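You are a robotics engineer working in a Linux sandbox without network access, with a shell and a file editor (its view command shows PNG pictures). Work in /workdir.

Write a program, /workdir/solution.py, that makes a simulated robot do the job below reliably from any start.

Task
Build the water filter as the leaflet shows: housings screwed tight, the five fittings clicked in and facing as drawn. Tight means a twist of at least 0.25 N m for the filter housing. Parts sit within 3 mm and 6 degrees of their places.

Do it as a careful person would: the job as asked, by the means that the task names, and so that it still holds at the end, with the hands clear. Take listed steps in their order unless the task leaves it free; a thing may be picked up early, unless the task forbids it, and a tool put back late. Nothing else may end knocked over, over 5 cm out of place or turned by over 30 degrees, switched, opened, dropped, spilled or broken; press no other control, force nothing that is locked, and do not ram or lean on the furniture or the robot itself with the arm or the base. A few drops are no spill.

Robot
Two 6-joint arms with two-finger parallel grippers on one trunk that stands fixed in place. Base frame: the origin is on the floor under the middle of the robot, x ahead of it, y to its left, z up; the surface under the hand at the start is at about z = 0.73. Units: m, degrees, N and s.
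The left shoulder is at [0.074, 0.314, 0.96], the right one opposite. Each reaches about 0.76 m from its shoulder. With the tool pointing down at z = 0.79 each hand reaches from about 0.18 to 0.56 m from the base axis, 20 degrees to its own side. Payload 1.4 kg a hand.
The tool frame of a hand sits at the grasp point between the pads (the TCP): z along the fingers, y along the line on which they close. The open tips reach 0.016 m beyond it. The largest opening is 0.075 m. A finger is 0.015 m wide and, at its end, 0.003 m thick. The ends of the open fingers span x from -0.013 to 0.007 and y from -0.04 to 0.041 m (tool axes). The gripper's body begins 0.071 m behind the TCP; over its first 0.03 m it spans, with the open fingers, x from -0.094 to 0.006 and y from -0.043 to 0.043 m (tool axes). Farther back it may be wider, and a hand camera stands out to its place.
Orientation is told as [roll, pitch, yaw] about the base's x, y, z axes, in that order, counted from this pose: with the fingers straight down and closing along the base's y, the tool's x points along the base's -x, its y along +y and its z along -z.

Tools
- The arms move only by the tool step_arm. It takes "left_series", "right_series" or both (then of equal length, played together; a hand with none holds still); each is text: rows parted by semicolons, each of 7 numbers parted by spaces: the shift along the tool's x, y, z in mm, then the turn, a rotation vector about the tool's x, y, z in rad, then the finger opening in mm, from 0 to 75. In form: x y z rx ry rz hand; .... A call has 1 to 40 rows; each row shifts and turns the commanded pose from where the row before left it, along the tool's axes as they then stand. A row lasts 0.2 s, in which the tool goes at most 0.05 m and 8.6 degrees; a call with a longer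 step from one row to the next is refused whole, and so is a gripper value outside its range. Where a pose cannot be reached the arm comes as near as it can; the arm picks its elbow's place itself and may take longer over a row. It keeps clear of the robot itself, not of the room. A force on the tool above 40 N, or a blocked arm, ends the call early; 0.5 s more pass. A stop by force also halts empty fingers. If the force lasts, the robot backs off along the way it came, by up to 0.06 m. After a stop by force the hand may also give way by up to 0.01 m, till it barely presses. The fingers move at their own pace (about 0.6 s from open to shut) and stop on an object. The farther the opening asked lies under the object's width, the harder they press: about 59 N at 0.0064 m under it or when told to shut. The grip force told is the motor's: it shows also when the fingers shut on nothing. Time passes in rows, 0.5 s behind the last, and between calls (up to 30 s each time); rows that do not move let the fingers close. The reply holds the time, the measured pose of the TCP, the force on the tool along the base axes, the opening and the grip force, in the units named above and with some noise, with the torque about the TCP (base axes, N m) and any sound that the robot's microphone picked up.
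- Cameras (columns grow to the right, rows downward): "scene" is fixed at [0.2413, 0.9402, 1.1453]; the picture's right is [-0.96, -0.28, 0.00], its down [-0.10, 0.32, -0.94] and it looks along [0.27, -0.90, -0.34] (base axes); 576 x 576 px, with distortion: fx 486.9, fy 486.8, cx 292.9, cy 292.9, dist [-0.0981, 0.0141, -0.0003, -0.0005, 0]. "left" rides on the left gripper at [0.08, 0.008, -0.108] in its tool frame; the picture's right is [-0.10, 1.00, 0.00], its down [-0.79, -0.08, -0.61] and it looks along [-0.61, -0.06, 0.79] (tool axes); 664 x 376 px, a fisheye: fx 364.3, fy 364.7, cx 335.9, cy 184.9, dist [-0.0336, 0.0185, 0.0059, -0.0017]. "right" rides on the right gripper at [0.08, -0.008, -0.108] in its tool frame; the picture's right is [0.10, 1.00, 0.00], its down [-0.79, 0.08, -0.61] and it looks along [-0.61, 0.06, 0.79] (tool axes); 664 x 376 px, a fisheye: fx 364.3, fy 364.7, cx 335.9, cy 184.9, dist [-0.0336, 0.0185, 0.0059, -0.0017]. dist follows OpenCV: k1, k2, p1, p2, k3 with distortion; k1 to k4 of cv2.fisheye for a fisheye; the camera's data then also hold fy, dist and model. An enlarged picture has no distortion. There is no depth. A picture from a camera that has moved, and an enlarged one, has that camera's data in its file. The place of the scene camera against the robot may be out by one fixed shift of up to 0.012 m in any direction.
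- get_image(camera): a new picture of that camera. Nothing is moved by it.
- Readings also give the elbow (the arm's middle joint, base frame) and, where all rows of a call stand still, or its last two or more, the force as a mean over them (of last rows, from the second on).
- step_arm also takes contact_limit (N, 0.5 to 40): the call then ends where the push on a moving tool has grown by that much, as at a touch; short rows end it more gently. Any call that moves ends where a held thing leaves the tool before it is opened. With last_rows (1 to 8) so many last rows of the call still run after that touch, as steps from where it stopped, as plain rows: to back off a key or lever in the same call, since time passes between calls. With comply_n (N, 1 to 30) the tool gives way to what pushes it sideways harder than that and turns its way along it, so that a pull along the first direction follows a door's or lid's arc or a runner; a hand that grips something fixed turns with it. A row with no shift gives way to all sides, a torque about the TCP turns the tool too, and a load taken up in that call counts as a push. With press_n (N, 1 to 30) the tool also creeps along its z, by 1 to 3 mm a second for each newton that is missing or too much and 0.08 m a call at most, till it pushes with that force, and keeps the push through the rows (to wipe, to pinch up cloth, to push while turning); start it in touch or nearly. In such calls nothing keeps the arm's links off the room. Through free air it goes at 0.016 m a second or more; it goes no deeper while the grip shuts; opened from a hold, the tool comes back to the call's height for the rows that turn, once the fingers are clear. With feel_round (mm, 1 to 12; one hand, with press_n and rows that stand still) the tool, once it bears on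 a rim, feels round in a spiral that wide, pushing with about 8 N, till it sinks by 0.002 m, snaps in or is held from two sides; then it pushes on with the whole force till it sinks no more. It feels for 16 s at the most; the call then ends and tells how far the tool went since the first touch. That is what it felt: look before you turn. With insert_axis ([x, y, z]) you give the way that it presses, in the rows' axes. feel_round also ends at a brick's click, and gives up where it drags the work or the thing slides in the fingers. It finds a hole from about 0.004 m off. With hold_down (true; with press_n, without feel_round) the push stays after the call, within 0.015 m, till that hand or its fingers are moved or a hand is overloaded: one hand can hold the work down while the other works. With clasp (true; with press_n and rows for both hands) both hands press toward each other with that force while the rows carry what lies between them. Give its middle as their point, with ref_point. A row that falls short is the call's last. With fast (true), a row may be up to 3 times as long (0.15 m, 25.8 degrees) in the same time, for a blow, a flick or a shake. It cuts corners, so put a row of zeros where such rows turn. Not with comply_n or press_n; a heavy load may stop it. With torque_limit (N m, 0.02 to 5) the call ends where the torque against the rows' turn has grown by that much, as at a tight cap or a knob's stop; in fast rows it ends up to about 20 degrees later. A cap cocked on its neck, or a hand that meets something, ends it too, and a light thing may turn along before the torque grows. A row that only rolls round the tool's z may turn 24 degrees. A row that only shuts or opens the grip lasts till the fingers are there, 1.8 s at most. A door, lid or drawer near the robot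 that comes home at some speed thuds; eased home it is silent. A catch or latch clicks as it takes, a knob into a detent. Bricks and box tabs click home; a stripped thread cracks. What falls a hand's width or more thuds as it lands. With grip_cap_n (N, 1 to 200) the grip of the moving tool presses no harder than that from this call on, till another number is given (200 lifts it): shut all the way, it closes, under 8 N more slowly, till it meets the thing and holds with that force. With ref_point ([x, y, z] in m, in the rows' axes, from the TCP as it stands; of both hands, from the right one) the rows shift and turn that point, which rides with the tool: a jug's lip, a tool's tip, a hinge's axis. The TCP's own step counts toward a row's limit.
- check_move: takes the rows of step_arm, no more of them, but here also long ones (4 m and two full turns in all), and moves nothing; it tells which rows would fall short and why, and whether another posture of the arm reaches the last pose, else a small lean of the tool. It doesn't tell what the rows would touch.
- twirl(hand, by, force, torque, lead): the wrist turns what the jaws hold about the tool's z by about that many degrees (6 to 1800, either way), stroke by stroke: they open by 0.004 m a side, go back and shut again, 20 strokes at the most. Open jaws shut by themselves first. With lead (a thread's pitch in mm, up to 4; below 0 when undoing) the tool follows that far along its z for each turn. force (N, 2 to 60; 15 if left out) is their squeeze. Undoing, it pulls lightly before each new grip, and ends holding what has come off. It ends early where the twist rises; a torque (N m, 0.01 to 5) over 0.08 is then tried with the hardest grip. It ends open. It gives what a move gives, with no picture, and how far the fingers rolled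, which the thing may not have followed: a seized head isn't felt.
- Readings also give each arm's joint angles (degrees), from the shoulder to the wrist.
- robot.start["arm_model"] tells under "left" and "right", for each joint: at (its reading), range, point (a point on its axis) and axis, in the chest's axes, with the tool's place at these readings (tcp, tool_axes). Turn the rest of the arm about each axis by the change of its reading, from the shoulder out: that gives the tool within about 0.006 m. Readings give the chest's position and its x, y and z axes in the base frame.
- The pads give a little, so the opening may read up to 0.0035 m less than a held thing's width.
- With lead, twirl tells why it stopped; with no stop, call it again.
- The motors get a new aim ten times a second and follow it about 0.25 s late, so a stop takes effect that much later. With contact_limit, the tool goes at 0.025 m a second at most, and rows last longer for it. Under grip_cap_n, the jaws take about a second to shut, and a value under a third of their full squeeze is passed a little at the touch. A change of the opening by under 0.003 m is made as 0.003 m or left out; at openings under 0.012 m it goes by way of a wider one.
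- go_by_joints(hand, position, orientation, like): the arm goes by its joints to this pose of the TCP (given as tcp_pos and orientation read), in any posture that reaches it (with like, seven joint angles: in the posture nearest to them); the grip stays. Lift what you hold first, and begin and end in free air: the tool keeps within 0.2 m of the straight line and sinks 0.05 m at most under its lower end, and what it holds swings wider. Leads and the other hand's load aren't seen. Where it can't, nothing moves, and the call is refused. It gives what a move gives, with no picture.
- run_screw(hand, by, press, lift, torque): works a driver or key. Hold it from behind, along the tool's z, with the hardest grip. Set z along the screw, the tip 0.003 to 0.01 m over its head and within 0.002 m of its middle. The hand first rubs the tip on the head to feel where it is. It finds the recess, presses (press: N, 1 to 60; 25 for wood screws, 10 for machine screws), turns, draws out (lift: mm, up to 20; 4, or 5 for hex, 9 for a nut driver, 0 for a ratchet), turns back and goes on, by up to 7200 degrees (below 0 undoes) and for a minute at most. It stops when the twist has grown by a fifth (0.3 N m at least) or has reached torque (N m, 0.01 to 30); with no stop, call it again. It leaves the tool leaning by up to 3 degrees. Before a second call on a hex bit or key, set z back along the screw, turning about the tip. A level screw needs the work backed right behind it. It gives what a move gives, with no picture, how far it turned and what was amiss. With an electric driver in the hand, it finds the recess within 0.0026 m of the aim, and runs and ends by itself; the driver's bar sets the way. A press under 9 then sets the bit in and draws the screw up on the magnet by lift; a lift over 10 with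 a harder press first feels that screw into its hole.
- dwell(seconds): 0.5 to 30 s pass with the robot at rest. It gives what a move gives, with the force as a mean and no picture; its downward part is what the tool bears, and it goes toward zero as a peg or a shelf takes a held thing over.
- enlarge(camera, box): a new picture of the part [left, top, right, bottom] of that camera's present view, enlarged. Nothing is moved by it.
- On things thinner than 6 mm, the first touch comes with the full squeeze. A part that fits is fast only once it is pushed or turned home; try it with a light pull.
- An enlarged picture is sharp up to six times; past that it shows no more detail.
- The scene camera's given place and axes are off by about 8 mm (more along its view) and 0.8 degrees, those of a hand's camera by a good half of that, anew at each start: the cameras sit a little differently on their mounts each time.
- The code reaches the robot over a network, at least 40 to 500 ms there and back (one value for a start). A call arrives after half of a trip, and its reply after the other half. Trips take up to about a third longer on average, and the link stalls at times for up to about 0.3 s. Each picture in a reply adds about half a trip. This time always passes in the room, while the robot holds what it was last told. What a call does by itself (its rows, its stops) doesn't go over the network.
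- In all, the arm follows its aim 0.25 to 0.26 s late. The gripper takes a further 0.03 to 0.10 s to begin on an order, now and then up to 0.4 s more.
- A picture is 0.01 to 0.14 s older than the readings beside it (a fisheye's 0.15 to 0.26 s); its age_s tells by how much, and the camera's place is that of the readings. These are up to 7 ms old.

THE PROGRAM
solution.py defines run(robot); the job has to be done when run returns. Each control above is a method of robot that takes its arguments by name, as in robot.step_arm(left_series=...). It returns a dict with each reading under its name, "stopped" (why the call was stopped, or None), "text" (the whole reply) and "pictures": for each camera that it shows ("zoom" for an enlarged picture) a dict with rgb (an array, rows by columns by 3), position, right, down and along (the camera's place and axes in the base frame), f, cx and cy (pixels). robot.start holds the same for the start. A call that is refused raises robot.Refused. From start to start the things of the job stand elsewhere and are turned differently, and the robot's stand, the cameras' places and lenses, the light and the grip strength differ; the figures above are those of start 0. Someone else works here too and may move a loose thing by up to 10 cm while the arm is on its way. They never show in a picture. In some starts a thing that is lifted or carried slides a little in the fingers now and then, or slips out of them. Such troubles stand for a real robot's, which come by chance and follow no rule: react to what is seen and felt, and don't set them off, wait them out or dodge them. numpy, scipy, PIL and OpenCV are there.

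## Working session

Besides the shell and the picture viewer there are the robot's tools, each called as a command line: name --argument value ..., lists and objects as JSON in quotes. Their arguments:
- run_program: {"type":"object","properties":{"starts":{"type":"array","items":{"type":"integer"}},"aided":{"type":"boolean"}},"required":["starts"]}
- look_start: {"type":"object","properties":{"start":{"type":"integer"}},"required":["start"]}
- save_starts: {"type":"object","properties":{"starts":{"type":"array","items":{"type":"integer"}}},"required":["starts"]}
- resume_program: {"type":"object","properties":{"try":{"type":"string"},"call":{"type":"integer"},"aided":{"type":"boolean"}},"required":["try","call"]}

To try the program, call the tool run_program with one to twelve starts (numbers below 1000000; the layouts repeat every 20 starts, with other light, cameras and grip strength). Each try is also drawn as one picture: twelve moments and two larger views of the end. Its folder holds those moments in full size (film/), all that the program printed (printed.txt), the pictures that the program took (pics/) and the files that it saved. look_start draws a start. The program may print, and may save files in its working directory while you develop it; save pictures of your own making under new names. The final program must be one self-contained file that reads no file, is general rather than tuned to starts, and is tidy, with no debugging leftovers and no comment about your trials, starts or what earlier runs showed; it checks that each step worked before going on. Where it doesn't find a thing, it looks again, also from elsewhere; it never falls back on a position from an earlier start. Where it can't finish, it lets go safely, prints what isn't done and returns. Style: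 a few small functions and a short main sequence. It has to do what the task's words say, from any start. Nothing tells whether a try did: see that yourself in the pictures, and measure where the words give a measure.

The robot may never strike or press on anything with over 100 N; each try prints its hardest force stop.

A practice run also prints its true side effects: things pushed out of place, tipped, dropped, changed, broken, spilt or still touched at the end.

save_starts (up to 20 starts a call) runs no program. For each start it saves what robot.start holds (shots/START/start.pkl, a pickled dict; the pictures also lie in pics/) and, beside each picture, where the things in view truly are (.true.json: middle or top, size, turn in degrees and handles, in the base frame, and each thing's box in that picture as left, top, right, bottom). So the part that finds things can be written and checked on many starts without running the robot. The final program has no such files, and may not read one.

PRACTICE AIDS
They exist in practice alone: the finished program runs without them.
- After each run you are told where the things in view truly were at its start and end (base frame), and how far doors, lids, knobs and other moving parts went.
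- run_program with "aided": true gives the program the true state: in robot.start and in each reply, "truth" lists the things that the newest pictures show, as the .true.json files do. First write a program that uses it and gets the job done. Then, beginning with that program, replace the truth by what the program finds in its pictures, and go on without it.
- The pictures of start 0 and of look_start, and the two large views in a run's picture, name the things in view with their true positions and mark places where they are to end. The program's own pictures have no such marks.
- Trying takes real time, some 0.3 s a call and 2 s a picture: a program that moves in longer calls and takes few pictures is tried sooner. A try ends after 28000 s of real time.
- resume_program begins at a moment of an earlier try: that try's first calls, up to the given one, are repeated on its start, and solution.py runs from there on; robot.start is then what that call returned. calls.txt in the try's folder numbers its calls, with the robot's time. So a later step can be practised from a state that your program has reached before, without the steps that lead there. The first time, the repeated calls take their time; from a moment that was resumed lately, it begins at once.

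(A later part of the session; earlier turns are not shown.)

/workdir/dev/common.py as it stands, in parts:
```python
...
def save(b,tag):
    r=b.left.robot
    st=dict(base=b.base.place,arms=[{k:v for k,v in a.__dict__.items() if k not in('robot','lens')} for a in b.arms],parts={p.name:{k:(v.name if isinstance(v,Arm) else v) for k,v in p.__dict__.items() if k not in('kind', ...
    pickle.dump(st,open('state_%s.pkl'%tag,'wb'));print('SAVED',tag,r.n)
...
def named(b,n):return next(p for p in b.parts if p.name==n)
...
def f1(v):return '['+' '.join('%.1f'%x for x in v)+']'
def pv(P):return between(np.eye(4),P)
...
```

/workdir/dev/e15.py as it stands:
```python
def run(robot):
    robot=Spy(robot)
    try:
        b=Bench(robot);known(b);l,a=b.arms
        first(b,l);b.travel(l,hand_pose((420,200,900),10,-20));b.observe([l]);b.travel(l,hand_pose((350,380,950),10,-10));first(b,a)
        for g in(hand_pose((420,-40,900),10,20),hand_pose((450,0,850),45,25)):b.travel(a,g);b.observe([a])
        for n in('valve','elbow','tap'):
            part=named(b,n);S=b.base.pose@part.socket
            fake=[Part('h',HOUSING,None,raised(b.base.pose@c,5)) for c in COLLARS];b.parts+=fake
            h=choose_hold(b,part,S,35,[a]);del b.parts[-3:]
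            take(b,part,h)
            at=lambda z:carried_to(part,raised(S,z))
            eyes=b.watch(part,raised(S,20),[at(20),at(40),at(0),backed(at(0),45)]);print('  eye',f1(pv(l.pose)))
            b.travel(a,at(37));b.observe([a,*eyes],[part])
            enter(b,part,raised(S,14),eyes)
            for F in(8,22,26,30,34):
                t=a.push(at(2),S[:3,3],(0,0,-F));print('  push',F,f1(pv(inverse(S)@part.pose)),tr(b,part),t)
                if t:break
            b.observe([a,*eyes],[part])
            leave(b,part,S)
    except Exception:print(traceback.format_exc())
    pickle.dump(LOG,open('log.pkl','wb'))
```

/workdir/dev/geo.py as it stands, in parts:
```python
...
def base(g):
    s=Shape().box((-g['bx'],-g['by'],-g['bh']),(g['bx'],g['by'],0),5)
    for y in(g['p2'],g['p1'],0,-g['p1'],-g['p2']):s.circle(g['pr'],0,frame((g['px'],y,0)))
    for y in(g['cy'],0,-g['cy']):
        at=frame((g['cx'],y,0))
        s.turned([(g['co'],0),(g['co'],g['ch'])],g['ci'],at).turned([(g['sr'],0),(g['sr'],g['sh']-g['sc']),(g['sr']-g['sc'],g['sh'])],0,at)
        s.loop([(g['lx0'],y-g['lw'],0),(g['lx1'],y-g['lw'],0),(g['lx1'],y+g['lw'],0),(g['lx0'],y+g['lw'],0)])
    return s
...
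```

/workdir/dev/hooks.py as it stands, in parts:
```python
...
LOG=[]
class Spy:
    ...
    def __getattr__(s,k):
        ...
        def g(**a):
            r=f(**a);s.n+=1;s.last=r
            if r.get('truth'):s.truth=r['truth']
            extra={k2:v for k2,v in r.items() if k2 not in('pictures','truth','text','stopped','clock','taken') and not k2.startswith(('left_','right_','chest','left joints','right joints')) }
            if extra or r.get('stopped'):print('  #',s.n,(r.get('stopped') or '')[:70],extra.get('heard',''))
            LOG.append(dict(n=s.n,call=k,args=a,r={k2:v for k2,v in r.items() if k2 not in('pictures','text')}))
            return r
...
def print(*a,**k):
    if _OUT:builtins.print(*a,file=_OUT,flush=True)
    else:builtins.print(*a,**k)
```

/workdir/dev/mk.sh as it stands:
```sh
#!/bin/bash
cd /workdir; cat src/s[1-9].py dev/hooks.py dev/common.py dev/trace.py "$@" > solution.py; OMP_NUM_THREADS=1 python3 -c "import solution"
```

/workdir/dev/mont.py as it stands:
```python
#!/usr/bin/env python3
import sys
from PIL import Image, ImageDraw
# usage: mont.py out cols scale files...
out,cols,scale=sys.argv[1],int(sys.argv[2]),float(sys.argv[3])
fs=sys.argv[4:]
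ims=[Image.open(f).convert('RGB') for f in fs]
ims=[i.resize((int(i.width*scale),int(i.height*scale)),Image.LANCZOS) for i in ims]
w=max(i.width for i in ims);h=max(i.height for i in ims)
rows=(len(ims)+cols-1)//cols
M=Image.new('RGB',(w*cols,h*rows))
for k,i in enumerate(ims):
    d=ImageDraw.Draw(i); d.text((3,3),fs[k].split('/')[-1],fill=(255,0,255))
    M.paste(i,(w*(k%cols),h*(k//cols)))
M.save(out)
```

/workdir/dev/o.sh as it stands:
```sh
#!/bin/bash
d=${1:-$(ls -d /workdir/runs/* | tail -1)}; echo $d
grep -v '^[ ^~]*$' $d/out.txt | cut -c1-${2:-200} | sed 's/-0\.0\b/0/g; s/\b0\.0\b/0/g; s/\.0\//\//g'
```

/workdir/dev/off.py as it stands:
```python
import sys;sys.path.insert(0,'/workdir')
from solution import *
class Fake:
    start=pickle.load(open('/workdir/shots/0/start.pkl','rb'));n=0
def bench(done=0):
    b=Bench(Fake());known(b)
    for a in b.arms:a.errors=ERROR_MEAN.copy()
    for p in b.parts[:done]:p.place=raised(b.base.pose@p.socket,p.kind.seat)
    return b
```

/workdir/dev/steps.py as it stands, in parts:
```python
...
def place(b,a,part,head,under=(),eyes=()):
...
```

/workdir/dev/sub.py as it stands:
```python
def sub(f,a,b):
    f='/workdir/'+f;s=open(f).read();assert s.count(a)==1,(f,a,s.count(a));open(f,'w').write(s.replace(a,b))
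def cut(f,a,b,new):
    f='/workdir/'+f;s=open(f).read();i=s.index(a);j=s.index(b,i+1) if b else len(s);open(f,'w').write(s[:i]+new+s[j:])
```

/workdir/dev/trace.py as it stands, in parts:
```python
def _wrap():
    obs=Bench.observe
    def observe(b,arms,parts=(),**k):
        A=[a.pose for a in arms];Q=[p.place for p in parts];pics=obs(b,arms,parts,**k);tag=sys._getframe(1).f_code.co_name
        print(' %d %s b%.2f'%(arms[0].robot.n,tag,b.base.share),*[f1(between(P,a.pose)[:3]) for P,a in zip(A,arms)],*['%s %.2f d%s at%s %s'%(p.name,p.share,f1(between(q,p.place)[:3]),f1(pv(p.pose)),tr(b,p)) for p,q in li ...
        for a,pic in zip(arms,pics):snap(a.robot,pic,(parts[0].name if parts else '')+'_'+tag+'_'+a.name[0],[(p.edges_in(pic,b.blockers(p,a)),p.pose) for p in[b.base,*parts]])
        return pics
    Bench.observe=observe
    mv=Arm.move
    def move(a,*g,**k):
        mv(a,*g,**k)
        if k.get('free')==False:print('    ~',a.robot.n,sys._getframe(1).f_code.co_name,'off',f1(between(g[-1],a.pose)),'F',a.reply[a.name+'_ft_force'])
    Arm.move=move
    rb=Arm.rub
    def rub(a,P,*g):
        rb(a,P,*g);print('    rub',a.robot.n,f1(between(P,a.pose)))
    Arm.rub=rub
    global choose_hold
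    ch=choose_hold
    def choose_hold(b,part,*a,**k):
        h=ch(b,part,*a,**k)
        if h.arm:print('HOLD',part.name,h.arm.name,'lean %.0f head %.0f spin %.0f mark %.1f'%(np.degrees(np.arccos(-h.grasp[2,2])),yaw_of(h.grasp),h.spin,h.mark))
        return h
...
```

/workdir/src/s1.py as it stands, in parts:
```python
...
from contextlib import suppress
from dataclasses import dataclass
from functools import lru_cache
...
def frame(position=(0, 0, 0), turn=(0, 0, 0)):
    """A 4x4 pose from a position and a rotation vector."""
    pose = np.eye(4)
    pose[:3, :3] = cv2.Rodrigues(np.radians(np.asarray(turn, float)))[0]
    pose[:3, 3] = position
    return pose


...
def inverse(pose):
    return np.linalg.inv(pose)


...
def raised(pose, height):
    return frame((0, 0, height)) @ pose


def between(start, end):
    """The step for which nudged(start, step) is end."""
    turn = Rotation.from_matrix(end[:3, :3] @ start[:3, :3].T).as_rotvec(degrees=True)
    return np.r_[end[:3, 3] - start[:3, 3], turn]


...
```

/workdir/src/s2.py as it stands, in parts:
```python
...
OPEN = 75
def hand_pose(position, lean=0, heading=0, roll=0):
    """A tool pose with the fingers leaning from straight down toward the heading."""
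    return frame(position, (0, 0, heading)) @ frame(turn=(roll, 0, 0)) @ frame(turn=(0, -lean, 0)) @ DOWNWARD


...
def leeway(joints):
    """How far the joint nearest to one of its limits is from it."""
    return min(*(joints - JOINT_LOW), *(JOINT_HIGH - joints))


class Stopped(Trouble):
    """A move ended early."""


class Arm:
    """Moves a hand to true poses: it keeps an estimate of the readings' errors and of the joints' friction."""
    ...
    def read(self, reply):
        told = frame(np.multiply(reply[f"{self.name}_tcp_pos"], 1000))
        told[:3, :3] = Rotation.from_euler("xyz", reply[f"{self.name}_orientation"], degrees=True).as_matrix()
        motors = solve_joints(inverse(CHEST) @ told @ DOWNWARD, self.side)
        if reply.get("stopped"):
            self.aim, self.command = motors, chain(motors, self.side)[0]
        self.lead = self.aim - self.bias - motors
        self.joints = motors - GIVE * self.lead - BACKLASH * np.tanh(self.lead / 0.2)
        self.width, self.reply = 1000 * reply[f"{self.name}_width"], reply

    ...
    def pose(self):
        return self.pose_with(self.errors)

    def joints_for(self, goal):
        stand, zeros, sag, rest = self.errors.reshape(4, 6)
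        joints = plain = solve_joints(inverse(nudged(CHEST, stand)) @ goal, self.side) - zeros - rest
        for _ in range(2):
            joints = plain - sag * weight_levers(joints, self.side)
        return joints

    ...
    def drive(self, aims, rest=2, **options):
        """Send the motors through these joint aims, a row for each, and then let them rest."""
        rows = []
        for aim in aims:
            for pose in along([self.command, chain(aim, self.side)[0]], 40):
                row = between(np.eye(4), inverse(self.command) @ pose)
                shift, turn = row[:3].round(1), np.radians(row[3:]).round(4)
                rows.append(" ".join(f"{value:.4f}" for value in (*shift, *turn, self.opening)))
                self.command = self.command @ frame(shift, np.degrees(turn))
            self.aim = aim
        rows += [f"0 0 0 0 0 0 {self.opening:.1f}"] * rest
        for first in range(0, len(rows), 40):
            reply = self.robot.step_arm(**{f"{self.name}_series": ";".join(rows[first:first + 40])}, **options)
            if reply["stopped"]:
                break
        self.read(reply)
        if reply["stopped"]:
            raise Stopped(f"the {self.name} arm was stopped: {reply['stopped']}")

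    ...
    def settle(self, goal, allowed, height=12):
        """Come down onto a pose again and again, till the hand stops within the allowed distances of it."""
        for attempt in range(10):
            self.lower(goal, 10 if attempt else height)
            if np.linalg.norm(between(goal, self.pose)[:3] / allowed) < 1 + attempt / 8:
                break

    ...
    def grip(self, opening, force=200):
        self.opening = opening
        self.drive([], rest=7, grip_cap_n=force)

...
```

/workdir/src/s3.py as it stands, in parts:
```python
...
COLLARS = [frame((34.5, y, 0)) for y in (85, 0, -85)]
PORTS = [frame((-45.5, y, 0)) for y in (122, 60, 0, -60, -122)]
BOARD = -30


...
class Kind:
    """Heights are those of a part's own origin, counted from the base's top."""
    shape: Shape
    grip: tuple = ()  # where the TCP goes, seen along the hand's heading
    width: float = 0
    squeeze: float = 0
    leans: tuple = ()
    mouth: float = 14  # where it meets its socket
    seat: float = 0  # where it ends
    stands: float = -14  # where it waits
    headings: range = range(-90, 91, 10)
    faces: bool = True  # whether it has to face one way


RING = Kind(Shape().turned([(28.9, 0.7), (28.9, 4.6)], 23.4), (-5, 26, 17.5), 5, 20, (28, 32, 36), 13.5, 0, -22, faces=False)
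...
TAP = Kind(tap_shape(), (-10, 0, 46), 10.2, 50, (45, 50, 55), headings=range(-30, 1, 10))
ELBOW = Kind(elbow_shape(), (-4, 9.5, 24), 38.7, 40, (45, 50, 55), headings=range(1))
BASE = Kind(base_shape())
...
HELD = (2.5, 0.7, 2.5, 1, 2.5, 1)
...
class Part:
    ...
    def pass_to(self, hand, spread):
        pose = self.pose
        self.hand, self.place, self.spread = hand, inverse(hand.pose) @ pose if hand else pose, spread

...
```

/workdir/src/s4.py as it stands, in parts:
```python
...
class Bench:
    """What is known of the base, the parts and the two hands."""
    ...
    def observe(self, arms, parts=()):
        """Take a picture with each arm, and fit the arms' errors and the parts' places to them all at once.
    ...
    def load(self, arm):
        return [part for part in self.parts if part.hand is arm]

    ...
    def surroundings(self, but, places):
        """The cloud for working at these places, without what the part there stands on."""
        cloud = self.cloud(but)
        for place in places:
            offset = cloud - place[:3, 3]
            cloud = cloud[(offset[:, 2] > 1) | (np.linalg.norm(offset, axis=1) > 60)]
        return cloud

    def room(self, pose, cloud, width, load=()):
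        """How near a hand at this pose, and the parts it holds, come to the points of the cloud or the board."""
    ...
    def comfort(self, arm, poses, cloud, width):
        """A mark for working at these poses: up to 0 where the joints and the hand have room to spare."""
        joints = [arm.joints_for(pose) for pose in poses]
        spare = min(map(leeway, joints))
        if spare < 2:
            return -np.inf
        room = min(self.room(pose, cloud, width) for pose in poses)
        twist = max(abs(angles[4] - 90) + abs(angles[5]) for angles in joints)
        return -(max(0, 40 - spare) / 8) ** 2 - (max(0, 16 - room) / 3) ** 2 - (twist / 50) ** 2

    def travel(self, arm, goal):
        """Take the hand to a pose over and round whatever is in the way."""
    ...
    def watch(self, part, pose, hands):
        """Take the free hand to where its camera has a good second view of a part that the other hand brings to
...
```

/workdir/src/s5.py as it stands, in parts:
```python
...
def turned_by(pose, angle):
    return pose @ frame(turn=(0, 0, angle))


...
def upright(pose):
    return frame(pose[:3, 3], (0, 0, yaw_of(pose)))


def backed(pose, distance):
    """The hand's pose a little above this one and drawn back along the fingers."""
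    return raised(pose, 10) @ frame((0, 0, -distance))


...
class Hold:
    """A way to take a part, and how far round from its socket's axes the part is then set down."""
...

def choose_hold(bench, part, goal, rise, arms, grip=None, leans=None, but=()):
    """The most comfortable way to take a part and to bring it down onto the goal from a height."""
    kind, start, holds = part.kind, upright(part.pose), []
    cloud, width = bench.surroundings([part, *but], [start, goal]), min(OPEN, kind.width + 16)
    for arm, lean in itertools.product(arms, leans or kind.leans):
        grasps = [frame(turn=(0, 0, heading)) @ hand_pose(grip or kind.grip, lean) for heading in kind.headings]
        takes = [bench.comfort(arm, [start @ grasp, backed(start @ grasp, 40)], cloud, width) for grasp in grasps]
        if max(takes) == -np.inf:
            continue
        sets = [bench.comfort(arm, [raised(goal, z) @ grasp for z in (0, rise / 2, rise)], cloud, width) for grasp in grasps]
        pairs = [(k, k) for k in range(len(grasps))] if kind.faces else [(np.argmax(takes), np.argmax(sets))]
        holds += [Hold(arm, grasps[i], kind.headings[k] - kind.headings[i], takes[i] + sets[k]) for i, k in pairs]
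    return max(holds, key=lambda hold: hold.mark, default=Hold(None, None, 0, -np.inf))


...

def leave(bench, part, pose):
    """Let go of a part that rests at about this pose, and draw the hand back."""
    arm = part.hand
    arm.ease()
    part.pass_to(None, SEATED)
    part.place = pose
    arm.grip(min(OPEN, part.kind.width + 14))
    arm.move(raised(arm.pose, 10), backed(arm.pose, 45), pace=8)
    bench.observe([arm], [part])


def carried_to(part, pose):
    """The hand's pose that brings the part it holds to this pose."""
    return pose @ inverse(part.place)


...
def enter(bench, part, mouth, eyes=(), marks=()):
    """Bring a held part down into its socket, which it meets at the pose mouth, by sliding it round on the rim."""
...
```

```bash
cd /workdir; export OMP_NUM_THREADS=1; cat > /tmp/t.py <<'E'
exec(open('/workdir/dev/off.py').read())
b=bench(16);part=named(b,'elbow');S=b.base.pose@part.socket;a=b.right;cloud=b.surroundings([part],[S,part.pose])
for grip,w,heads in(((-4,9.5,24),54,(0,10)),((-8,0,20),34,(60,70,75,80,90))):
  for head in heads:
    for lean in(40,45,50,55,60,65):
        G=frame(turn=(0,0,head))@hand_pose(grip,lean);o=[]
        for p in(S@G,raised(S,35)@G,part.pose@G,backed(part.pose@G,40)):o+=['%4.0f/%3.0f'%(leeway(a.joints_for(p)),b.room(p,cloud,w))]
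        print(grip,head,lean,*o,a.joints_for(S@G).round(),a.joints_for(part.pose@G).round())
E
python3 /tmp/t.py | cut -c1-140
```

```text
(-4, 9.5, 24) 0 40  -16/ 21  -16/ 25   24/ 45   21/ 83 [ 54.  84.  14.  56. 121.  47.] [ -5.  14. 151. -25.  87.  -4.]
(-4, 9.5, 24) 0 45  -16/ 21  -16/ 24   19/ 39   15/ 77 [ 55.  84.  14.  52. 125.  46.] [ -5.  14. 156. -36.  87.  -4.]
(-4, 9.5, 24) 0 50  -16/ 21  -16/ 24   15/ 26   10/ 62 [ 56.  85.  14.  47. 129.  44.] [ -5.  17. 160. -47.  86.  -3.]
(-4, 9.5, 24) 0 55   -6/ 21  -16/ 24   11/ 14    5/ 47 [ 57.  82.  24.  36. 133.  42.] [ -6.  21. 164. -60.  85.  -3.]
(-4, 9.5, 24) 0 60    9/ 16    7/ 23    8/  2   -0/ 32 [ 58.  76.  39.  22. 137.  40.] [ -6.  28. 167. -75.  85.  -3.]
(-4, 9.5, 24) 0 65   18/  4   17/ 24   -4/-10   -4/ 17 [ 59.  73.  48.  11. 141.  36.] [ -6.  37. 169. -92.  84.  -3.]
(-4, 9.5, 24) 10 40  -16/ 18  -16/ 23   24/ 51   22/ 92 [ 54.  84.  14.  51. 116.  36.] [ -8.  14. 151. -23.  79. -14.]
(-4, 9.5, 24) 10 45  -16/ 18  -16/ 22   20/ 39   17/ 77 [ 54.  85.  14.  45. 119.  35.] [ -9.  14. 155. -33.  77. -14.]
(-4, 9.5, 24) 10 50    8/ 18    4/ 24   15/ 26   11/ 62 [ 55.  74.  38.  27. 123.  34.] [-10.  16. 160. -44.  75. -13.]
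(-4, 9.5, 24) 10 55   20/ 18   18/ 24   12/ 14    6/ 47 [ 56.  70.  50.  15. 126.  31.] [-11.  21. 163. -57.  73. -13.]
(-4, 9.5, 24) 10 60   28/ 16   27/ 24    9/  2    2/ 32 [ 57.  68.  58.   5. 129.  29.] [-12.  27. 166. -71.  71. -12.]
(-4, 9.5, 24) 10 65   34/  4   33/ 25    1/-10   -2/ 17 [ 58.  67.  64.  -6. 132.  26.] [-13.  36. 168. -87.  69. -10.]
(-8, 0, 20) 60 40   15/ 12   11/ 19   42/ 47   35/ 88 [ 46.  69.  45.  26.  81. -10.] [-19.  25. 129.  18.  51. -76.]
(-8, 0, 20) 60 45   27/ 10   25/ 21   39/ 35   32/ 73 [ 46.  64.  57.  13.  80. -10.] [-22.  26. 130.  17.  46. -79.]
(-8, 0, 20) 60 50   37/  8   35/ 23   37/ 22   28/ 58 [46. 61. 67.  2. 79. -9.] [-24.  27. 130.  16.  41. -81.]
(-8, 0, 20) 60 55   44/  6   43/ 23   33/ 10   23/ 43 [46. 59. 74. -9. 78. -8.] [-27.  29. 130.  17.  35. -84.]
(-8, 0, 20) 60 60   50/  4   50/ 19   28/ -2   17/ 28 [ 45.  58.  80. -19.  77.  -7.] [-29.  32. 129.  17.  30. -88.]
(-8, 0, 20) 60 65   55/ -0   55/ 16   23/-14   10/ 13 [ 45.  59.  85. -29.  76.  -6.] [-31.  34. 128.  20.  25. -92.]
(-8, 0, 20) 70 40    9/ 15    4/ 18   28/ 47   22/ 88 [ 45.  72.  39.  31.  74. -19.] [-20.  28. 122.  29.  50. -90.]
(-8, 0, 20) 70 45   23/ 13   20/ 18   25/ 35   18/ 73 [ 45.  66.  53.  18.  72. -18.] [-22.  30. 122.  30.  45. -93.]
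(-8, 0, 20) 70 50   33/  6   31/ 19   21/ 22   13/ 58 [ 44.  63.  63.   6.  70. -17.] [-24.  32. 121.  32.  40. -97.]
(-8, 0, 20) 70 55   40/ -2   39/ 19   17/ 10    7/ 43 [ 43.  61.  70.  -4.  68. -16.] [ -27.   35.  119.   35.   36. -101.]
(-8, 0, 20) 70 60   46/ -5   46/ 13   11/ -2    1/ 28 [ 43.  60.  76. -14.  66. -14.] [ -29.   38.  118.   39.   31. -107.]
(-8, 0, 20) 70 65   51/ -8   51/  5    5/-14   -7/ 13 [ 42.  60.  81. -24.  65. -12.] [ -30.   42.  115.   45.   27. -113.]
(-8, 0, 20) 75 40    3/ 13   -3/ 17   22/ 47   16/ 88 [ 44.  75.  33.  35.  71. -24.] [-20.  30. 119.  35.  50. -96.]
(-8, 0, 20) 75 45   19/ 13   16/ 17   18/ 35   11/ 73 [ 44.  68.  49.  21.  68. -23.] [ -22.   32.  118.   37.   46. -100.]
(-8, 0, 20) 75 50   29/  5   27/ 17   14/ 22    6/ 58 [ 43.  65.  59.  10.  66. -21.] [ -24.   35.  116.   40.   41. -104.]
(-8, 0, 20) 75 55   37/ -3   36/ 13    9/ 10    0/ 43 [ 42.  62.  67.  -1.  64. -20.] [ -26.   38.  114.   44.   37. -109.]
(-8, 0, 20) 75 60   43/-11   43/ 13    3/ -2   -6/ 28 [ 42.  61.  73. -11.  61. -18.] [ -28.   41.  112.   49.   33. -115.]
(-8, 0, 20) 75 65   48/-18   48/  5   -4/-14  -13/ 13 [ 41.  61.  78. -21.  59. -15.] [ -30.   45.  109.   55.   29. -122.]
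(-8, 0, 20) 80 40   -6/ 12  -16/ 15   16/ 47   10/ 88 [ 44.  79.  24.  42.  67. -29.] [ -20.   32.  116.   40.   51. -102.]
(-8, 0, 20) 80 45   14/  4   10/ 15   12/ 35    5/ 73 [ 43.  71.  44.  26.  64. -28.] [ -22.   35.  114.   43.   46. -106.]
(-8, 0, 20) 80 50   25/ -1   23/ 15    7/ 22    0/ 58 [ 42.  66.  55.  14.  62. -26.] [ -24.   37.  112.   47.   42. -111.]
(-8, 0, 20) 80 55   33/ -3   32/ 11    2/ 10   -6/ 43 [ 42.  64.  63.   4.  59. -24.] [ -26.   41.  109.   52.   38. -116.]
(-8, 0, 20) 80 60   40/-12   39/  2   -4/ -2  -12/ 28 [ 41.  63.  70.  -7.  57. -22.] [ -28.   44.  106.   57.   35. -122.]
(-8, 0, 20) 80 65   45/-19   45/ -1  -11/-14  -19/ 13 [ 40.  63.  75. -17.  54. -19.] [ -29.   49.  103.   64.   31. -129.]
(-8, 0, 20) 90 40  -16/  8  -16/  8    4/ 47   -1/ 88 [ 43.  84.  14.  52.  61. -39.] [ -19.   36.  109.   50.   53. -114.]
(-8, 0, 20) 90 45   -6/  5  -16/  9   -0/ 35   -6/ 73 [ 42.  80.  24.  42.  58. -38.] [ -21.   39.  107.   54.   49. -118.]
(-8, 0, 20) 90 50   11/ -5    8/ 10   -5/ 22  -11/ 58 [ 41.  73.  41.  27.  54. -36.] [ -23.   42.  104.   59.   45. -123.]
(-8, 0, 20) 90 55   21/-12   20/ 10  -11/ 10  -16/ 43 [ 40.  69.  51.  16.  51. -34.] [ -25.   46.  100.   65.   42. -129.]
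(-8, 0, 20) 90 60   29/-12   28/  3  -16/ -2  -22/ 28 [ 39.  67.  59.   5.  47. -31.] [ -26.   50.   96.   71.   39. -134.]
(-8, 0, 20) 90 65   35/-21   34/ -8  -23/-14  -28/ 13 [ 38.  67.  65.  -5.  44. -28.] [ -28.   55.   92.   78.   37. -141.]
```

```bash
cd /workdir; export OMP_NUM_THREADS=1; python3 - <<'E'
exec(open('/workdir/dev/sub.py').read())
sub('src/s3.py','38.7, 40, (45, 50, 55)','38.7, 40, (25, 30, 45, 50)')
f='src/s5.py'
cut(f,'def choose_hold','def leave','''def choose_hold(bench, part, goal, rise, arms, spin_cost=0, but=(), **changes):
    """The most comfortable way to take a part and to bring it down onto the goal from a height."""
    kind, start, holds = replace(part.kind, **changes), upright(part.pose), [Hold(None, None, 0, -np.inf)]
    cloud, width = bench.surroundings([part, *but], [start, goal]), min(OPEN, kind.width + 16)
    for arm, lean in itertools.product(arms, kind.leans):
        def grasp(heading):
            return frame(turn=(0, 0, heading)) @ hand_pose(kind.grip, lean)
        takes = {heading: bench.comfort(arm, [start @ grasp(heading), backed(start @ grasp(heading), 40)], cloud, width)
                 for heading in kind.headings}
        if max(takes.values()) > -np.inf:
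            sets = {heading: bench.comfort(arm, [raised(goal, z) @ grasp(heading) for z in {0, rise / 2, rise}], cloud, width)
                    for heading in (HEADINGS if spin_cost < np.inf else kind.headings)}
            holds += [Hold(arm, grasp(first), last - first, takes[first] + sets[last] - (spin_cost if last != first else 0))
                      for first, last in itertools.product(takes, sets)]
    return max(holds, key=lambda hold: hold.mark)


def seize(bench, part, hold):
    """Shut the hand on a part."""
    arm, kind = hold.arm, part.kind
    arm.opening = min(OPEN, kind.width + (13 if kind is RING else 20))
    bench.travel(arm, backed(upright(part.pose) @ hold.grasp, 45))
    bench.observe([arm], [part])
    arm.settle(upright(part.pose) @ hold.grasp, (2, 2, 1 if kind is RING else 2), 10)
    arm.grip(0, kind.squeeze)
    arm.drive([], 3)
    part.pass_to(arm, (2, .7, 2, 3, 3, 3) if kind is RING else HELD)
    if kind is not RING:
        part.place[1, 3] = inverse(hold.grasp)[1, 3]


def take(bench, part, hold):
    seize(bench, part, hold)
    arm = hold.arm
    arm.move(raised(arm.pose, 20), pace=4)
    arm.move(raised(arm.pose, 20), pace=8)
    bench.observe([arm], [part])


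''')
sub('src/s1.py','import dataclass','import dataclass, replace')
sub('src/s3.py','headings: range = range(-90, 91, 10)','headings: range = HEADINGS')
sub('src/s3.py','BOARD = -30','BOARD = -30\nHEADINGS = range(-90, 91, 10)')
open('/workdir/'+f,'a').write('''

def bring(bench, part, goal, marks=(), watched=True):
    """Carry a held part to the mouth of its socket and start it into it. Returns the arms that see it."""
    arm, mouth = part.hand, raised(goal, part.kind.mouth - part.kind.seat)
    hands = [carried_to(part, raised(mouth, z)) for z in (8, 25)] + [carried_to(part, goal)]
    eyes = bench.watch(part, raised(mouth, 8), hands + [backed(hands[-1], 45)]) if watched else []
    bench.travel(arm, carried_to(part, raised(mouth, 22)))
    bench.observe([arm, *eyes], [part, *marks])
    enter(bench, part, mouth, eyes, marks)
    return [arm, *eyes]


def fit_fitting(bench, part):
    goal = bench.base.pose @ part.socket
    hold = choose_hold(bench, part, goal, 35, bench.arms, spin_cost=15)
    take(bench, part, hold)
    arms = bring(bench, part, turned_by(goal, hold.spin))
    if hold.spin:
        hold.arm.push(carried_to(part, turned_by(raised(goal, 2), hold.spin)), goal[:3, 3], (0, 0, -3))
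        leave(bench, part, turned_by(raised(goal, 2), hold.spin))
        bench.park(hold.arm)
        hold = choose_hold(bench, part, goal, 0, bench.arms, spin_cost=np.inf)
        seize(bench, part, hold)
        hold.arm.move(carried_to(part, raised(goal, 3)), pace=12, free=False)
        arms = [hold.arm]
    arm = part.hand
    for force in (8, 24, 28, 32, 36):
        heard = arm.push(carried_to(part, raised(goal, 2)), goal[:3, 3], (0, 0, -force))
        if heard:
            break
    bench.observe(arms, [part])
    leave(bench, part, goal)
''')
open('/workdir/src/s4.py','a').write('''
    def park(self, arm):
        self.travel(arm, hand_pose((330, 55 + 290 * arm.side, 980), 10, -10 * arm.side))
''')
sub('dev/trace.py','    global choose_hold','''    pu=Arm.push
    def push(a,P,pt,F):
        h=pu(a,P,pt,F);print('    push',a.robot.n,F[2],f1(between(P,a.pose)),h);return h
    Arm.push=push
    global choose_hold''')
cut('dev/e15.py',"            part=named","    except","""            fit_fitting(b,named(b,n));b.park(b.left)
""")
sub('dev/e15.py',"('valve','elbow','tap')","('elbow','tap','valve')")
E
dev/mk.sh dev/e15.py; cat > /tmp/t.py <<'E'
exec(open('/workdir/dev/off.py').read())
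b=bench(13)
for n in 'drain','valve','gauge','elbow','tap':
    part=named(b,n);S=b.base.pose@part.socket;t0=time.time();h=choose_hold(b,part,S,35,b.arms,15);print(h.arm.joints_for(turned_by(S,h.spin)@h.grasp),time.time()-t0)
    if h.spin:part.place=turned_by(S,h.spin);choose_hold(b,part,S,0,b.arms,np.inf)
    part.place=S
E
python3 /tmp/t.py
```

```text
HOLD drain left lean 45 head -50 spin 0 mark -0.6
[ 25.23  36.55 111.62 -10.97  72.54 -17.86] 2.4444174766540527
HOLD valve right lean 35 head -0 spin 0 mark -2.9
[ 39.14  46.36  85.22  19.45 110.85  33.92] 0.8595104217529297
HOLD gauge left lean 50 head -60 spin 0 mark -5.3
[ 14.28  34.45 116.   -10.66  56.59 -33.26] 1.7982466220855713
HOLD elbow right lean 45 head -0 spin 60 mark -28.8
[47.21 64.38 56.32 14.08 80.62 -8.76] 0.35980796813964844
HOLD elbow left lean 45 head -0 spin 0 mark -11.0
HOLD tap left lean 55 head -30 spin 0 mark -0.6
[ 43.59  41.39 102.64 -18.99 100.82   8.29] 0.9015800952911377
```

run_program --starts '[4]' --aided true

```text
start 4: the program ran to its end; ended at 265 s after 124 calls; force stops 2, the hardest at 40 N; side effects: none; picture: runs/032_start4/film.png
truly, at the start (base frame, m): sealing ring middle [0.395, 0.267, 0.755], turned -90.0 degrees; sediment cartridge middle [0.595, 0.345, 0.796], turned -90.0 degrees; centring cap middle [0.495, 0.265, 0.752], turned -90.0 degrees; sealing ring middle [0.395, 0.345, 0.755], turned -90.0 degrees; carbon cartridge middle [0.595, 0.425, 0.796], turned -90.0 degrees; centring cap middle [0.495, 0.345, 0.752], turned -90.0 degrees; sealing ring middle [0.395, 0.423, 0.755], turned -90.0 degrees; resin cartridge middle [0.595, 0.265, 0.796], turned -90.0 degrees; centring cap middle [0.495, 0.425, 0.752], turned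 -90.0 degrees; top brace middle [0.38, 0.055, 0.751], turned -90.0 degrees; filter housing middle [0.595, -0.155, 0.811], turned -90.0 degrees; filter housing middle [0.595, -0.24, 0.811], turned -90.0 degrees; filter housing middle [0.595, -0.325, 0.811], turned -90.0 degrees; inlet elbow middle [0.385, -0.32, 0.77], turned -90.0 degrees; pressure gauge middle [0.385, -0.265, 0.766], turned -90.0 degrees; drain stopper middle [0.385, -0.14, 0.763], turned -90.0 degrees
truly, at the end (base frame, m): sealing ring middle [0.395, 0.267, 0.755], turned -90.0 degrees; sediment cartridge middle [0.595, 0.345, 0.796], turned -90.0 degrees; centring cap middle [0.495, 0.265, 0.752], turned -90.0 degrees; sealing ring middle [0.395, 0.345, 0.755], turned -90.0 degrees; carbon cartridge middle [0.595, 0.425, 0.796], turned -90.0 degrees; centring cap middle [0.495, 0.345, 0.752], turned -90.0 degrees; sealing ring middle [0.395, 0.423, 0.755], turned -90.0 degrees; resin cartridge middle [0.595, 0.265, 0.796], turned -90.0 degrees; centring cap middle [0.495, 0.425, 0.752], turned -90.0 degrees; top brace middle [0.386, 0.052, 0.751], turned -87.0 degrees; filter housing middle [0.595, -0.155, 0.811], turned -90.0 degrees; filter housing middle [0.595, -0.24, 0.811], turned -90.0 degrees; filter housing middle [0.595, -0.325, 0.811], turned -90.0 degrees; inlet elbow middle [0.487, 0.187, 0.784], turned -91.0 degrees; pressure gauge middle [0.385, -0.265, 0.766], turned -90.0 degrees; drain stopper middle [0.385, -0.14, 0.763], turned -90.0 degrees
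```

```bash
cd /workdir; dev/o.sh "" 170
```

```text
/workdir/runs/032_start4
mount 0.92 [-2.4   3.8  -0.71  0.11 -0.01 -0.18]
first 0.85
 6 run b0.89 [0.3 -1.5 0] w74.9
mount 0.85 [-1.86  4.16  4.86 -0.11 -0.07 -0.05]
first 0.86
 13 run b0.93 [0.1 -0.7 0.6] w74.9
 15 run b0.89 [0.1 -0.3 0.8] w74.9
HOLD elbow right lean 50 head -0 spin 50 mark -43.4
 17 seize b0.81 [-0.3 0.9 0.9] elbow 0.80 d[2.1 -0.9 -0.2] at[387.1 -330.9 760.8 0 0 -0.2] T385,-320,770/-90/0 w59.0
 27 take b0.85 [-0.7 0 -0.6] elbow 0.80 d[1.7 -0.2 4.8] at[391.1 -329.3 799.2 0 0 0.1] T388,-320,808/-91/1 w38.0
 31 bring b0.81 [2.1 -2.2 -1.3] [0 0.8 -1.5] elbow 0.72 d[1.8 -0.5 -3.3] at[481.4 172.2 819.9 -2.3 1.3 50.3] T474,179,829/-41/1 w38.0
 34 enter b0.80 [-0.9 0.4 -0.2] [0.1 0 -0.1] elbow 0.65 d[-0.1 -0.1 0.1] at[484.3 178.8 805.8 -0.4 -0.2 50.2] T477,185,815/-41/2 w38.0
    rub 40 [-0.7 -0.7 -1.6 -0.3 -0.1 0.1]
    push 43 -3 [-0.8 -0.2 1.9 -0.2 0.1 0.1] 
 47 leave b0.84 [1.2 -0.7 0.4] elbow 0.72 d[0.1 0.1 -1.1] at[487.1 177.1 775.9 0.7 -0.1 50.4] T480,183,785/-41/0 w53.0
HOLD elbow left lean 25 head -0 spin 0 mark -3.5
 50 seize b0.90 [0.6 -1.2 -0.5] elbow 0.89 d[-0.2 0.2 0.1] at[486.9 177.3 776.0 1.0 -0.4 50.1] T480,183,785/-41/0 w59.0
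    ~ 54 fit_fitting off [-1.2 1.7 0.2 -0.1 0.2 0.2] F [3.9, -1.8, -0.2]
    push 56 -8 [-1.2 0.6 -0.9 -0.1 0.2 0.2] 
  # 57  snap
    push 58 -24 [-1.2 0.3 -1.9 0.3 0.2 0.2] snap
 59 fit_fitting b0.88 [1.1 -0.4 -0.9] elbow 0.83 d[-2.1 -0.1 0.9] at[489.1 176.9 774.2 0.2 -2.6 0.6] T487,187,784/-91/0 w38.0
 63 leave b0.90 [0 -0.2 0] elbow 0.84 d[-0.1 0 -0.3] at[486.9 177.0 774.7 0.5 -0.4 -0.8] T487,187,784/-91/0 w53.0
HOLD tap left lean 50 head -30 spin 0 mark -0.6
 66 seize b0.92 [2.7 0.7 0.3] tap 0.65 d[1.6 -0.4 -0.3] at[479.6 -175.4 760.7 0.2 -0.1 -0.1] None w29.9
  # 67  
 81 take b0.83 [0.2 0.2 -0.3] tap 0.22 d[0.7 -1.5 0.7] at[462.8 -140.8 843.8 0.1 0.7 -0.5] None w0.0
 83 bring b0.83 [-0.8 -0.8 -1.2] tap 0.26 d[-0.8 -0.3 1.2] at[480.5 -58.2 836.9 -0.2 0.8 0.4] None w0.0
 85 enter b0.88 [0.1 -0.7 -0.8] tap 0.40 d[19.3 -2.0 17.5] at[480.8 -56.9 790.6 0 1.0 0.6] None w0.0
    rub 96 [-17.2 7.1 -7.3 1.9 3.1 -0.8]
    push 103 -8 [-13.1 7.6 44.3 -0.9 -0.7 -0.4] 
    push 107 -24 [-10.3 5.1 44.8 -1.5 -1.4 -0.6] 
    push 111 -28 [-12.4 8.7 41.5 -0.6 -0.5 -0.5] 
    push 115 -32 [-11.1 6.6 40.0 -0.7 -0.7 -0.4] 
  # 116 stopped in row 12 (left hand): the force on the tool passed its limit  
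  # 117  
  # 118  
  # 119  
    push 119 -36 [-129.7 110.5 -109.3 31.0 34.9 -2.4] 
 120 fit_fitting b0.90 [1.5 1.2 1.6] tap 0.11 d[-1.2 0.5 0.5] at[303.1 95.3 672.2 31.2 34.5 -2.3] None w0.0
  # 121  
  # 122  
  # 123  
  # 124 stopped in row 2 (left hand): the force on the tool passed its limit a 
Traceback (most recent call last):
  File "solution.py", line 1104, in run
    fit_fitting(b,named(b,n));b.park(b.left)
  File "solution.py", line 994, in fit_fitting
    leave(bench, part, goal)
  File "solution.py", line 932, in leave
    arm.grip(min(OPEN, part.kind.width + 14))
  File "solution.py", line 564, in grip
    self.drive([], rest=7, grip_cap_n=force)
  File "solution.py", line 476, in drive
    raise Stopped(f"the {self.name} arm was stopped: {reply['stopped']}")
<run_path>.Stopped: the left arm was stopped: stopped in row 2 (left hand): the force on the tool passed its limit at 40 N (the readings are from after the stop); the com
```

```bash
cd /workdir; python3 - <<'E'
import pickle,numpy as np
L=pickle.load(open('/workdir/runs/032_start4/log.pkl','rb'))
for e in L:
    R=e['r']
    if 64<e['n']<72 and e['call']=='step_arm':
        print(e['n'],R['left_tcp_pos'],R['left_orientation'],R['left_joint angles'],R['left_ft_force'],{k:v for k,v in R.items() if not k.startswith(('left_','right_','chest','truth'))})
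E
python3 dev/mont.py /tmp/m.png 2 0.6 runs/032_start4/v0066* runs/032_start4/v0081*
```

```text
65 [0.4316, -0.1635, 0.8652] [-8.3, -53.6, -24.7] [54.3, 43.6, 0.0, 85.4, -1.5, 105.5, 17.7] [-2.4, 3.6, 0.2] {'stopped': None, 'clock': 142.1, "left joints allow a turn about the tool's z of": [10.0, -100.0]}
67 [0.4407, -0.167, 0.8582] [-8.4, -53.7, -24.5] [53.8, 46.0, 0.0, 83.0, -1.7, 105.3, 17.5] [-3.7, 5.7, 0.9] {'stopped': None, 'clock': 143.6, 'left hand out of reach, approached as far as the arm can': 'row 3 (row 3: the arm would meet the other arm; short by 0.011 m and 0.0 degrees)', "left joints allow a turn about the tool's z of": [0.0, -100.0]}
68 [0.444, -0.1653, 0.8527] [-8.2, -53.4, -25.1] [53.2, 46.8, 0.0, 82.8, -2.0, 104.4, 16.9] [0.0, -1.1, -0.1] {'stopped': None, 'clock': 146.6, "left joints allow a turn about the tool's z of": [0.0, -100.0]}
69 [0.4466, -0.1652, 0.8531] [-8.2, -53.6, -24.9] [53.0, 46.9, 0.0, 82.5, -2.1, 104.5, 16.8] [1.1, -1.7, -0.6] {'stopped': None, 'clock': 149.4, "left joints allow a turn about the tool's z of": [0.0, -100.0]}
70 [0.4465, -0.1642, 0.85] [-7.7, -53.4, -25.4] [53.0, 47.2, 0.0, 82.6, -2.2, 104.5, 16.6] [-3.3, 3.9, -0.4] {'stopped': None, 'clock': 152.2, "left joints allow a turn about the tool's z of": [0.0, -100.0]}
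71 [0.449, -0.1631, 0.8491] [-7.6, -53.5, -25.3] [52.7, 47.4, 0.0, 82.5, -2.4, 104.4, 16.4] [2.7, -3.9, 0.1] {'stopped': None, 'clock': 155.1, "left joints allow a turn about the tool's z of": [0.0, -100.0]}
```

View /tmp/m.png

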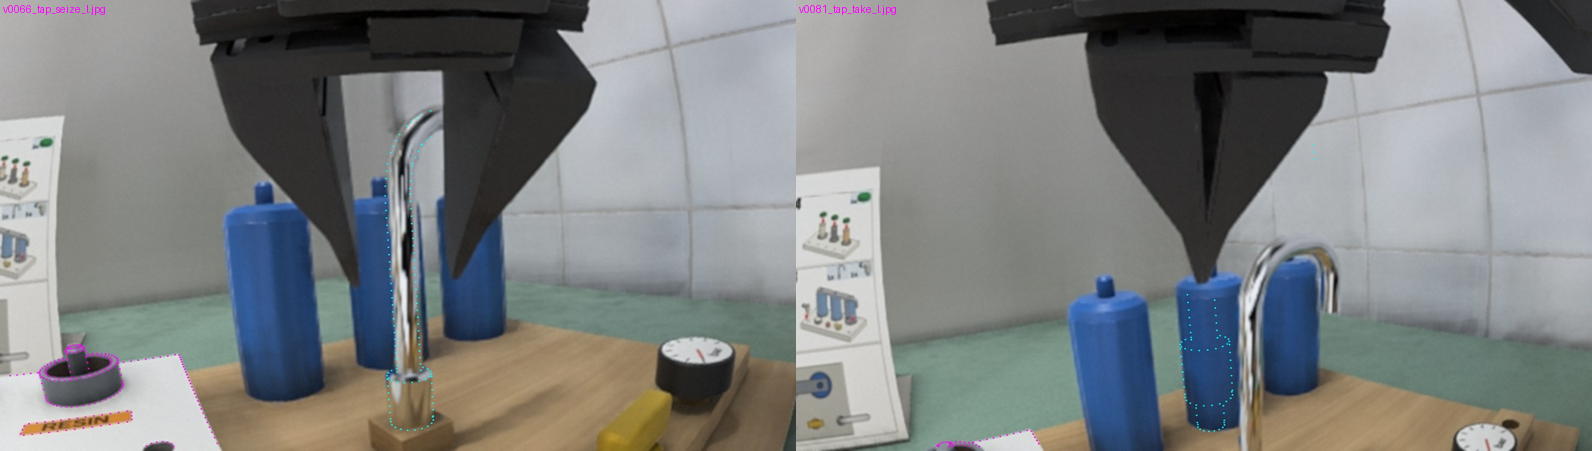

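```bash
cd /workdir; export OMP_NUM_THREADS=1
python3 - <<'E'
exec(open('/workdir/dev/sub.py').read())
f='src/s2.py'
sub(f,'if reply.get("stopped"):\n','if halted(reply):\n')
sub(f,'''            if reply["stopped"]:
                break''','''            if halted(reply):
                break''')
sub(f,'''        if reply["stopped"]:
            raise Stopped(f"the {self.name} arm was stopped: {reply['stopped']}")''','''        if halted(reply):
            raise Stopped(f"the {self.name} arm was held up ({halted(reply)})")''')
sub(f,'class Stopped','''def halted(reply):
    """Why a call ended early or fell short, if it did."""
    return reply.get("stopped") or next((note for key, note in reply.items() if "out of reach" in key), None)


class Stopped''')
sub('src/s4.py','hand_pose((330, 55 + 290 * arm.side, 980), 10, -10 * arm.side)','hand_pose((300, 440 * arm.side, 980), 10, 10 * arm.side)')
sub('src/s4.py',"- (twist / 50) ** 2","- (twist / 50) ** 2 - (joints[0][0] / 25) ** 2")
sub('dev/hooks.py',"extra.get('heard',''))","extra.get('heard',''),[v[:90] for k,v in r.items() if 'out of reach' in k])")
E
cat > dev/e17.py <<'E'
def run(robot):
    robot=Spy(robot)
    try:
        b=Bench(robot);load(b,'023_start7/state_cap2.pkl');l,a=b.arms
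        b.park(l);first(b,a)
        for g in(hand_pose((420,-40,900),10,20),hand_pose((450,0,850),45,25)):b.travel(a,g);b.observe([a])
        part=named(b,'housing2');part.socket=COLLARS[1];S0=b.base.pose@part.socket
        nb=[named(b,n) for n in('sediment','resin')];under=[named(b,n) for n in('carbon','cap1','ring1')]
        h=choose_hold(b,part,raised(S0,5),125,[a],but=under);take(b,part,h);S=turned_by(S0,h.spin)
        at=lambda z:carried_to(part,raised(S,z))
        eyes=b.watch(part,raised(S,22),[at(22),at(70),at(135),at(5),backed(at(5),45)]);print('  eye',f1(pv(l.pose)))
        b.travel(a,at(132));b.observe([a,*eyes],[part,*under[:2],*nb])
        a.settle(at(112),(1.5,1.5,3),16);a.move(at(40),pace=5);b.observe([a,*eyes],[part,*nb])
        enter(b,part,raised(S,13.5),eyes,nb)
        a.push(at(5),S[:3,3],(0,0,-4));save(b,'in');b.observe([a,*eyes],[part,*nb])
        leave(b,part,upright(part.pose));b.park(l);save(b,'left')
    except Exception:print(traceback.format_exc())
    pickle.dump(LOG,open('log.pkl','wb'))
E
dev/mk.sh dev/e17.py
```

```text
(no output)
```

resume_program --try "023_start7" --call 219 --aided true

```text
start 7: the program ran to its end; ended at 714 s after 102 calls; force stops 0; side effects: wf housing2 is still touched; picture: runs/033_start7/film.png
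truly, at the start (base frame, m): sealing ring middle [0.395, 0.267, 0.755], turned -90.0 degrees; sediment cartridge middle [0.595, 0.345, 0.796], turned -90.0 degrees; centring cap middle [0.495, 0.265, 0.752], turned -90.0 degrees; sealing ring middle [0.395, 0.345, 0.755], turned -90.0 degrees; carbon cartridge middle [0.595, 0.425, 0.796], turned -90.0 degrees; centring cap middle [0.495, 0.345, 0.752], turned -90.0 degrees; sealing ring middle [0.395, 0.423, 0.755], turned -90.0 degrees; resin cartridge middle [0.595, 0.265, 0.796], turned -90.0 degrees; centring cap middle [0.495, 0.425, 0.752], turned -90.0 degrees; top brace middle [0.38, 0.055, 0.751], turned -90.0 degrees; filter housing middle [0.595, -0.155, 0.811], turned -90.0 degrees; filter housing middle [0.595, -0.24, 0.811], turned -90.0 degrees; filter housing middle [0.595, -0.325, 0.811], turned -90.0 degrees; inlet elbow middle [0.385, -0.32, 0.77], turned -90.0 degrees; pressure gauge middle [0.385, -0.265, 0.766], turned -90.0 degrees; drain stopper middle [0.385, -0.14, 0.763], turned -90.0 degrees
truly, at the end (base frame, m): sealing ring middle [0.567, 0.14, 0.777], turned -112.0 degrees; sediment cartridge middle [0.567, 0.139, 0.826], turned -108.0 degrees; centring cap middle [0.568, 0.138, 0.874], turned -108.0 degrees; sealing ring middle [0.567, 0.055, 0.777], turned -119.0 degrees; carbon cartridge middle [0.567, 0.055, 0.826], turned -114.0 degrees; sealing ring middle [0.567, -0.03, 0.777], turned -123.0 degrees; resin cartridge middle [0.566, -0.03, 0.826], turned -122.0 degrees; centring cap middle [0.566, -0.031, 0.874], turned -123.0 degrees; top brace middle [0.38, 0.055, 0.751], turned -90.0 degrees; filter housing middle [0.595, -0.155, 0.811], turned -90.0 degrees; filter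 housing middle [0.595, -0.24, 0.811], turned -90.0 degrees; filter housing middle [0.568, 0.055, 0.862], turned -83.0 degrees; inlet elbow middle [0.385, -0.32, 0.77], turned -90.0 degrees; pressure gauge middle [0.385, -0.265, 0.766], turned -90.0 degrees; drain stopper middle [0.385, -0.14, 0.763], turned -90.0 degrees; valve knob middle [0.385, -0.2, 0.766], turned -90.0 degrees
```

```bash
cd /workdir; dev/o.sh "" 190
```

```text
/workdir/runs/033_start7
mount 0.87 [ 1.8   0.05  1.71  0.28  0.37 -0.13]
first 0.87
 227 run b0.98 [0 -1.6 0.5] w75.1
 229 run b0.87 [-0.3 1.6 0.6] w75.1
HOLD housing2 right lean 55 head 10 spin 0 mark -6.0
 231 seize b0.79 [-1.0 1.2 -0.9] housing2 0.74 d[0.5 1.9 0.1] at[595.5 -323.1 745.1 -0.1 0.2 1.1] T595,-325,811/-90/0 w75.1
 238 take b1.00 [0.8 -1.1 0.9] housing2 0.99 d[0.7 0 0.9] at[585.9 -323.3 774.7 -0.3 2.3 1.0] T587,-324,841/-90/2 w54.4
  eye [490.8 201.7 840.3 71.9 124.0 -25.8]
 242 run b0.96 [0 0 0] [0.2 0.3 0] housing2 0.97 d[0 0 -0.3] at[562.6 52.0 912.1 0.1 -0.1 0.3] T560,52,979/-90/1 0.97 0.62 0.98 0.96 w54.4
 252 run b0.86 [-0.5 0 0] [0.1 0.1 0.2] housing2 0.91 d[-0.1 0 -1.1] at[566.6 54.8 817.5 0.3 -0.8 -0.2] T566,54,883/-91/1 0.88 0.93 w54.4
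 255 enter b0.88 [0.6 -1.2 -0.1] [0.1 0 0.1] housing2 0.91 d[0 0 -0.2] at[567.8 52.8 796.0 -0.2 0.2 0.1] T568,53,862/-91/1 0.89 0.95 w54.4
    rub 258 [-0.3 -0.1 0.5 -0.2 0.1 0]
    rub 259 [-0.4 -0.3 0.4 -0.1 -0.4 -0.1]
    rub 260 [-0.1 -0.2 0.6 -0.1 0 -0.1]
 265 enter b0.83 [0.7 -0.7 0.1] [0.1 0 0.1] housing2 0.94 d[-0.2 0.3 0.4] at[567.1 55.6 796.6 0.2 -0.5 -0.1] T567,55,863/-90/0 0.84 0.95 w54.4
    rub 268 [-0.2 -0.3 0.5 0 0 0.2]
    rub 269 [-0.1 -0.6 0.1 0 -0.4 0.2]
    rub 270 [0.1 -0.1 0.7 -0.1 0.4 -0.3]
 275 enter b0.74 [-1.0 1.3 -0.2] [0 0 0.1] housing2 0.92 d[-0.5 0.1 0.5] at[569.2 55.4 797.6 0.4 -1.3 -0.2] T568,55,864/-90/1 0.79 0.91 w54.1
    rub 282 [-1.0 0.3 0.5 0.1 -0.3 -0.2]
    rub 283 [-0.9 0.1 0.5 0.2 -0.3 0.1]
    rub 284 [-1.6 1.3 0.4 0.3 -0.1 0]
 289 enter b0.93 [1.8 -0.7 1.0] [0.9 0.9 0.8] housing2 0.94 d[0.8 0 -0.3] at[565.3 54.3 796.2 -0.2 -0.1 -0.1] T565,54,862/-84/1 0.85 0.91 w54.1
    rub 293 [-0.5 -0.1 1.2 0 0.3 0]
    rub 294 [-0.5 -0.4 0.8 0.1 0.1 -0.1]
    rub 295 [-0.5 0.1 1.5 0.2 0.4 -0.4]
 301 enter b0.91 [-0.3 1.1 0.5] [0 0 0] housing2 0.93 d[-0.7 0.2 1.0] at[568.4 53.2 797.2 0.3 -1.0 0] T568,53,863/-84/1 0.91 0.88 w53.7
    rub 309 [-1.6 0.1 0.4 0 -0.1 0.3]
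    rub 310 [-1.6 0.2 0.6 0 0 0.1]
    rub 311 [-0.5 0 0.6 -0.1 0.7 -0.2]
 316 enter b0.73 [1.2 -1.1 -0.1] [0 0 0.1] housing2 0.96 d[-0.4 0.1 0.6] at[568.5 54.6 798.1 0.2 -1.1 -0.1] T568,54,864/-83/1 0.80 0.93 w53.7
    rub 318 [-0.6 -0.7 0.7 0 -0.2 0.2]
    rub 319 [-0.4 -0.6 -0.1 0 0 0]
    rub 320 [-0.8 0 0.7 -0.1 0.9 -0.6]
Traceback (most recent call last):
  File "solution.py", line 1115, in run
    enter(b,part,raised(S,13.5),eyes,nb)
  File "solution.py", line 966, in enter
    raise Trouble(f"the {part.name} does not go in")
<run_path>.Trouble: the housing2 does not go in
```

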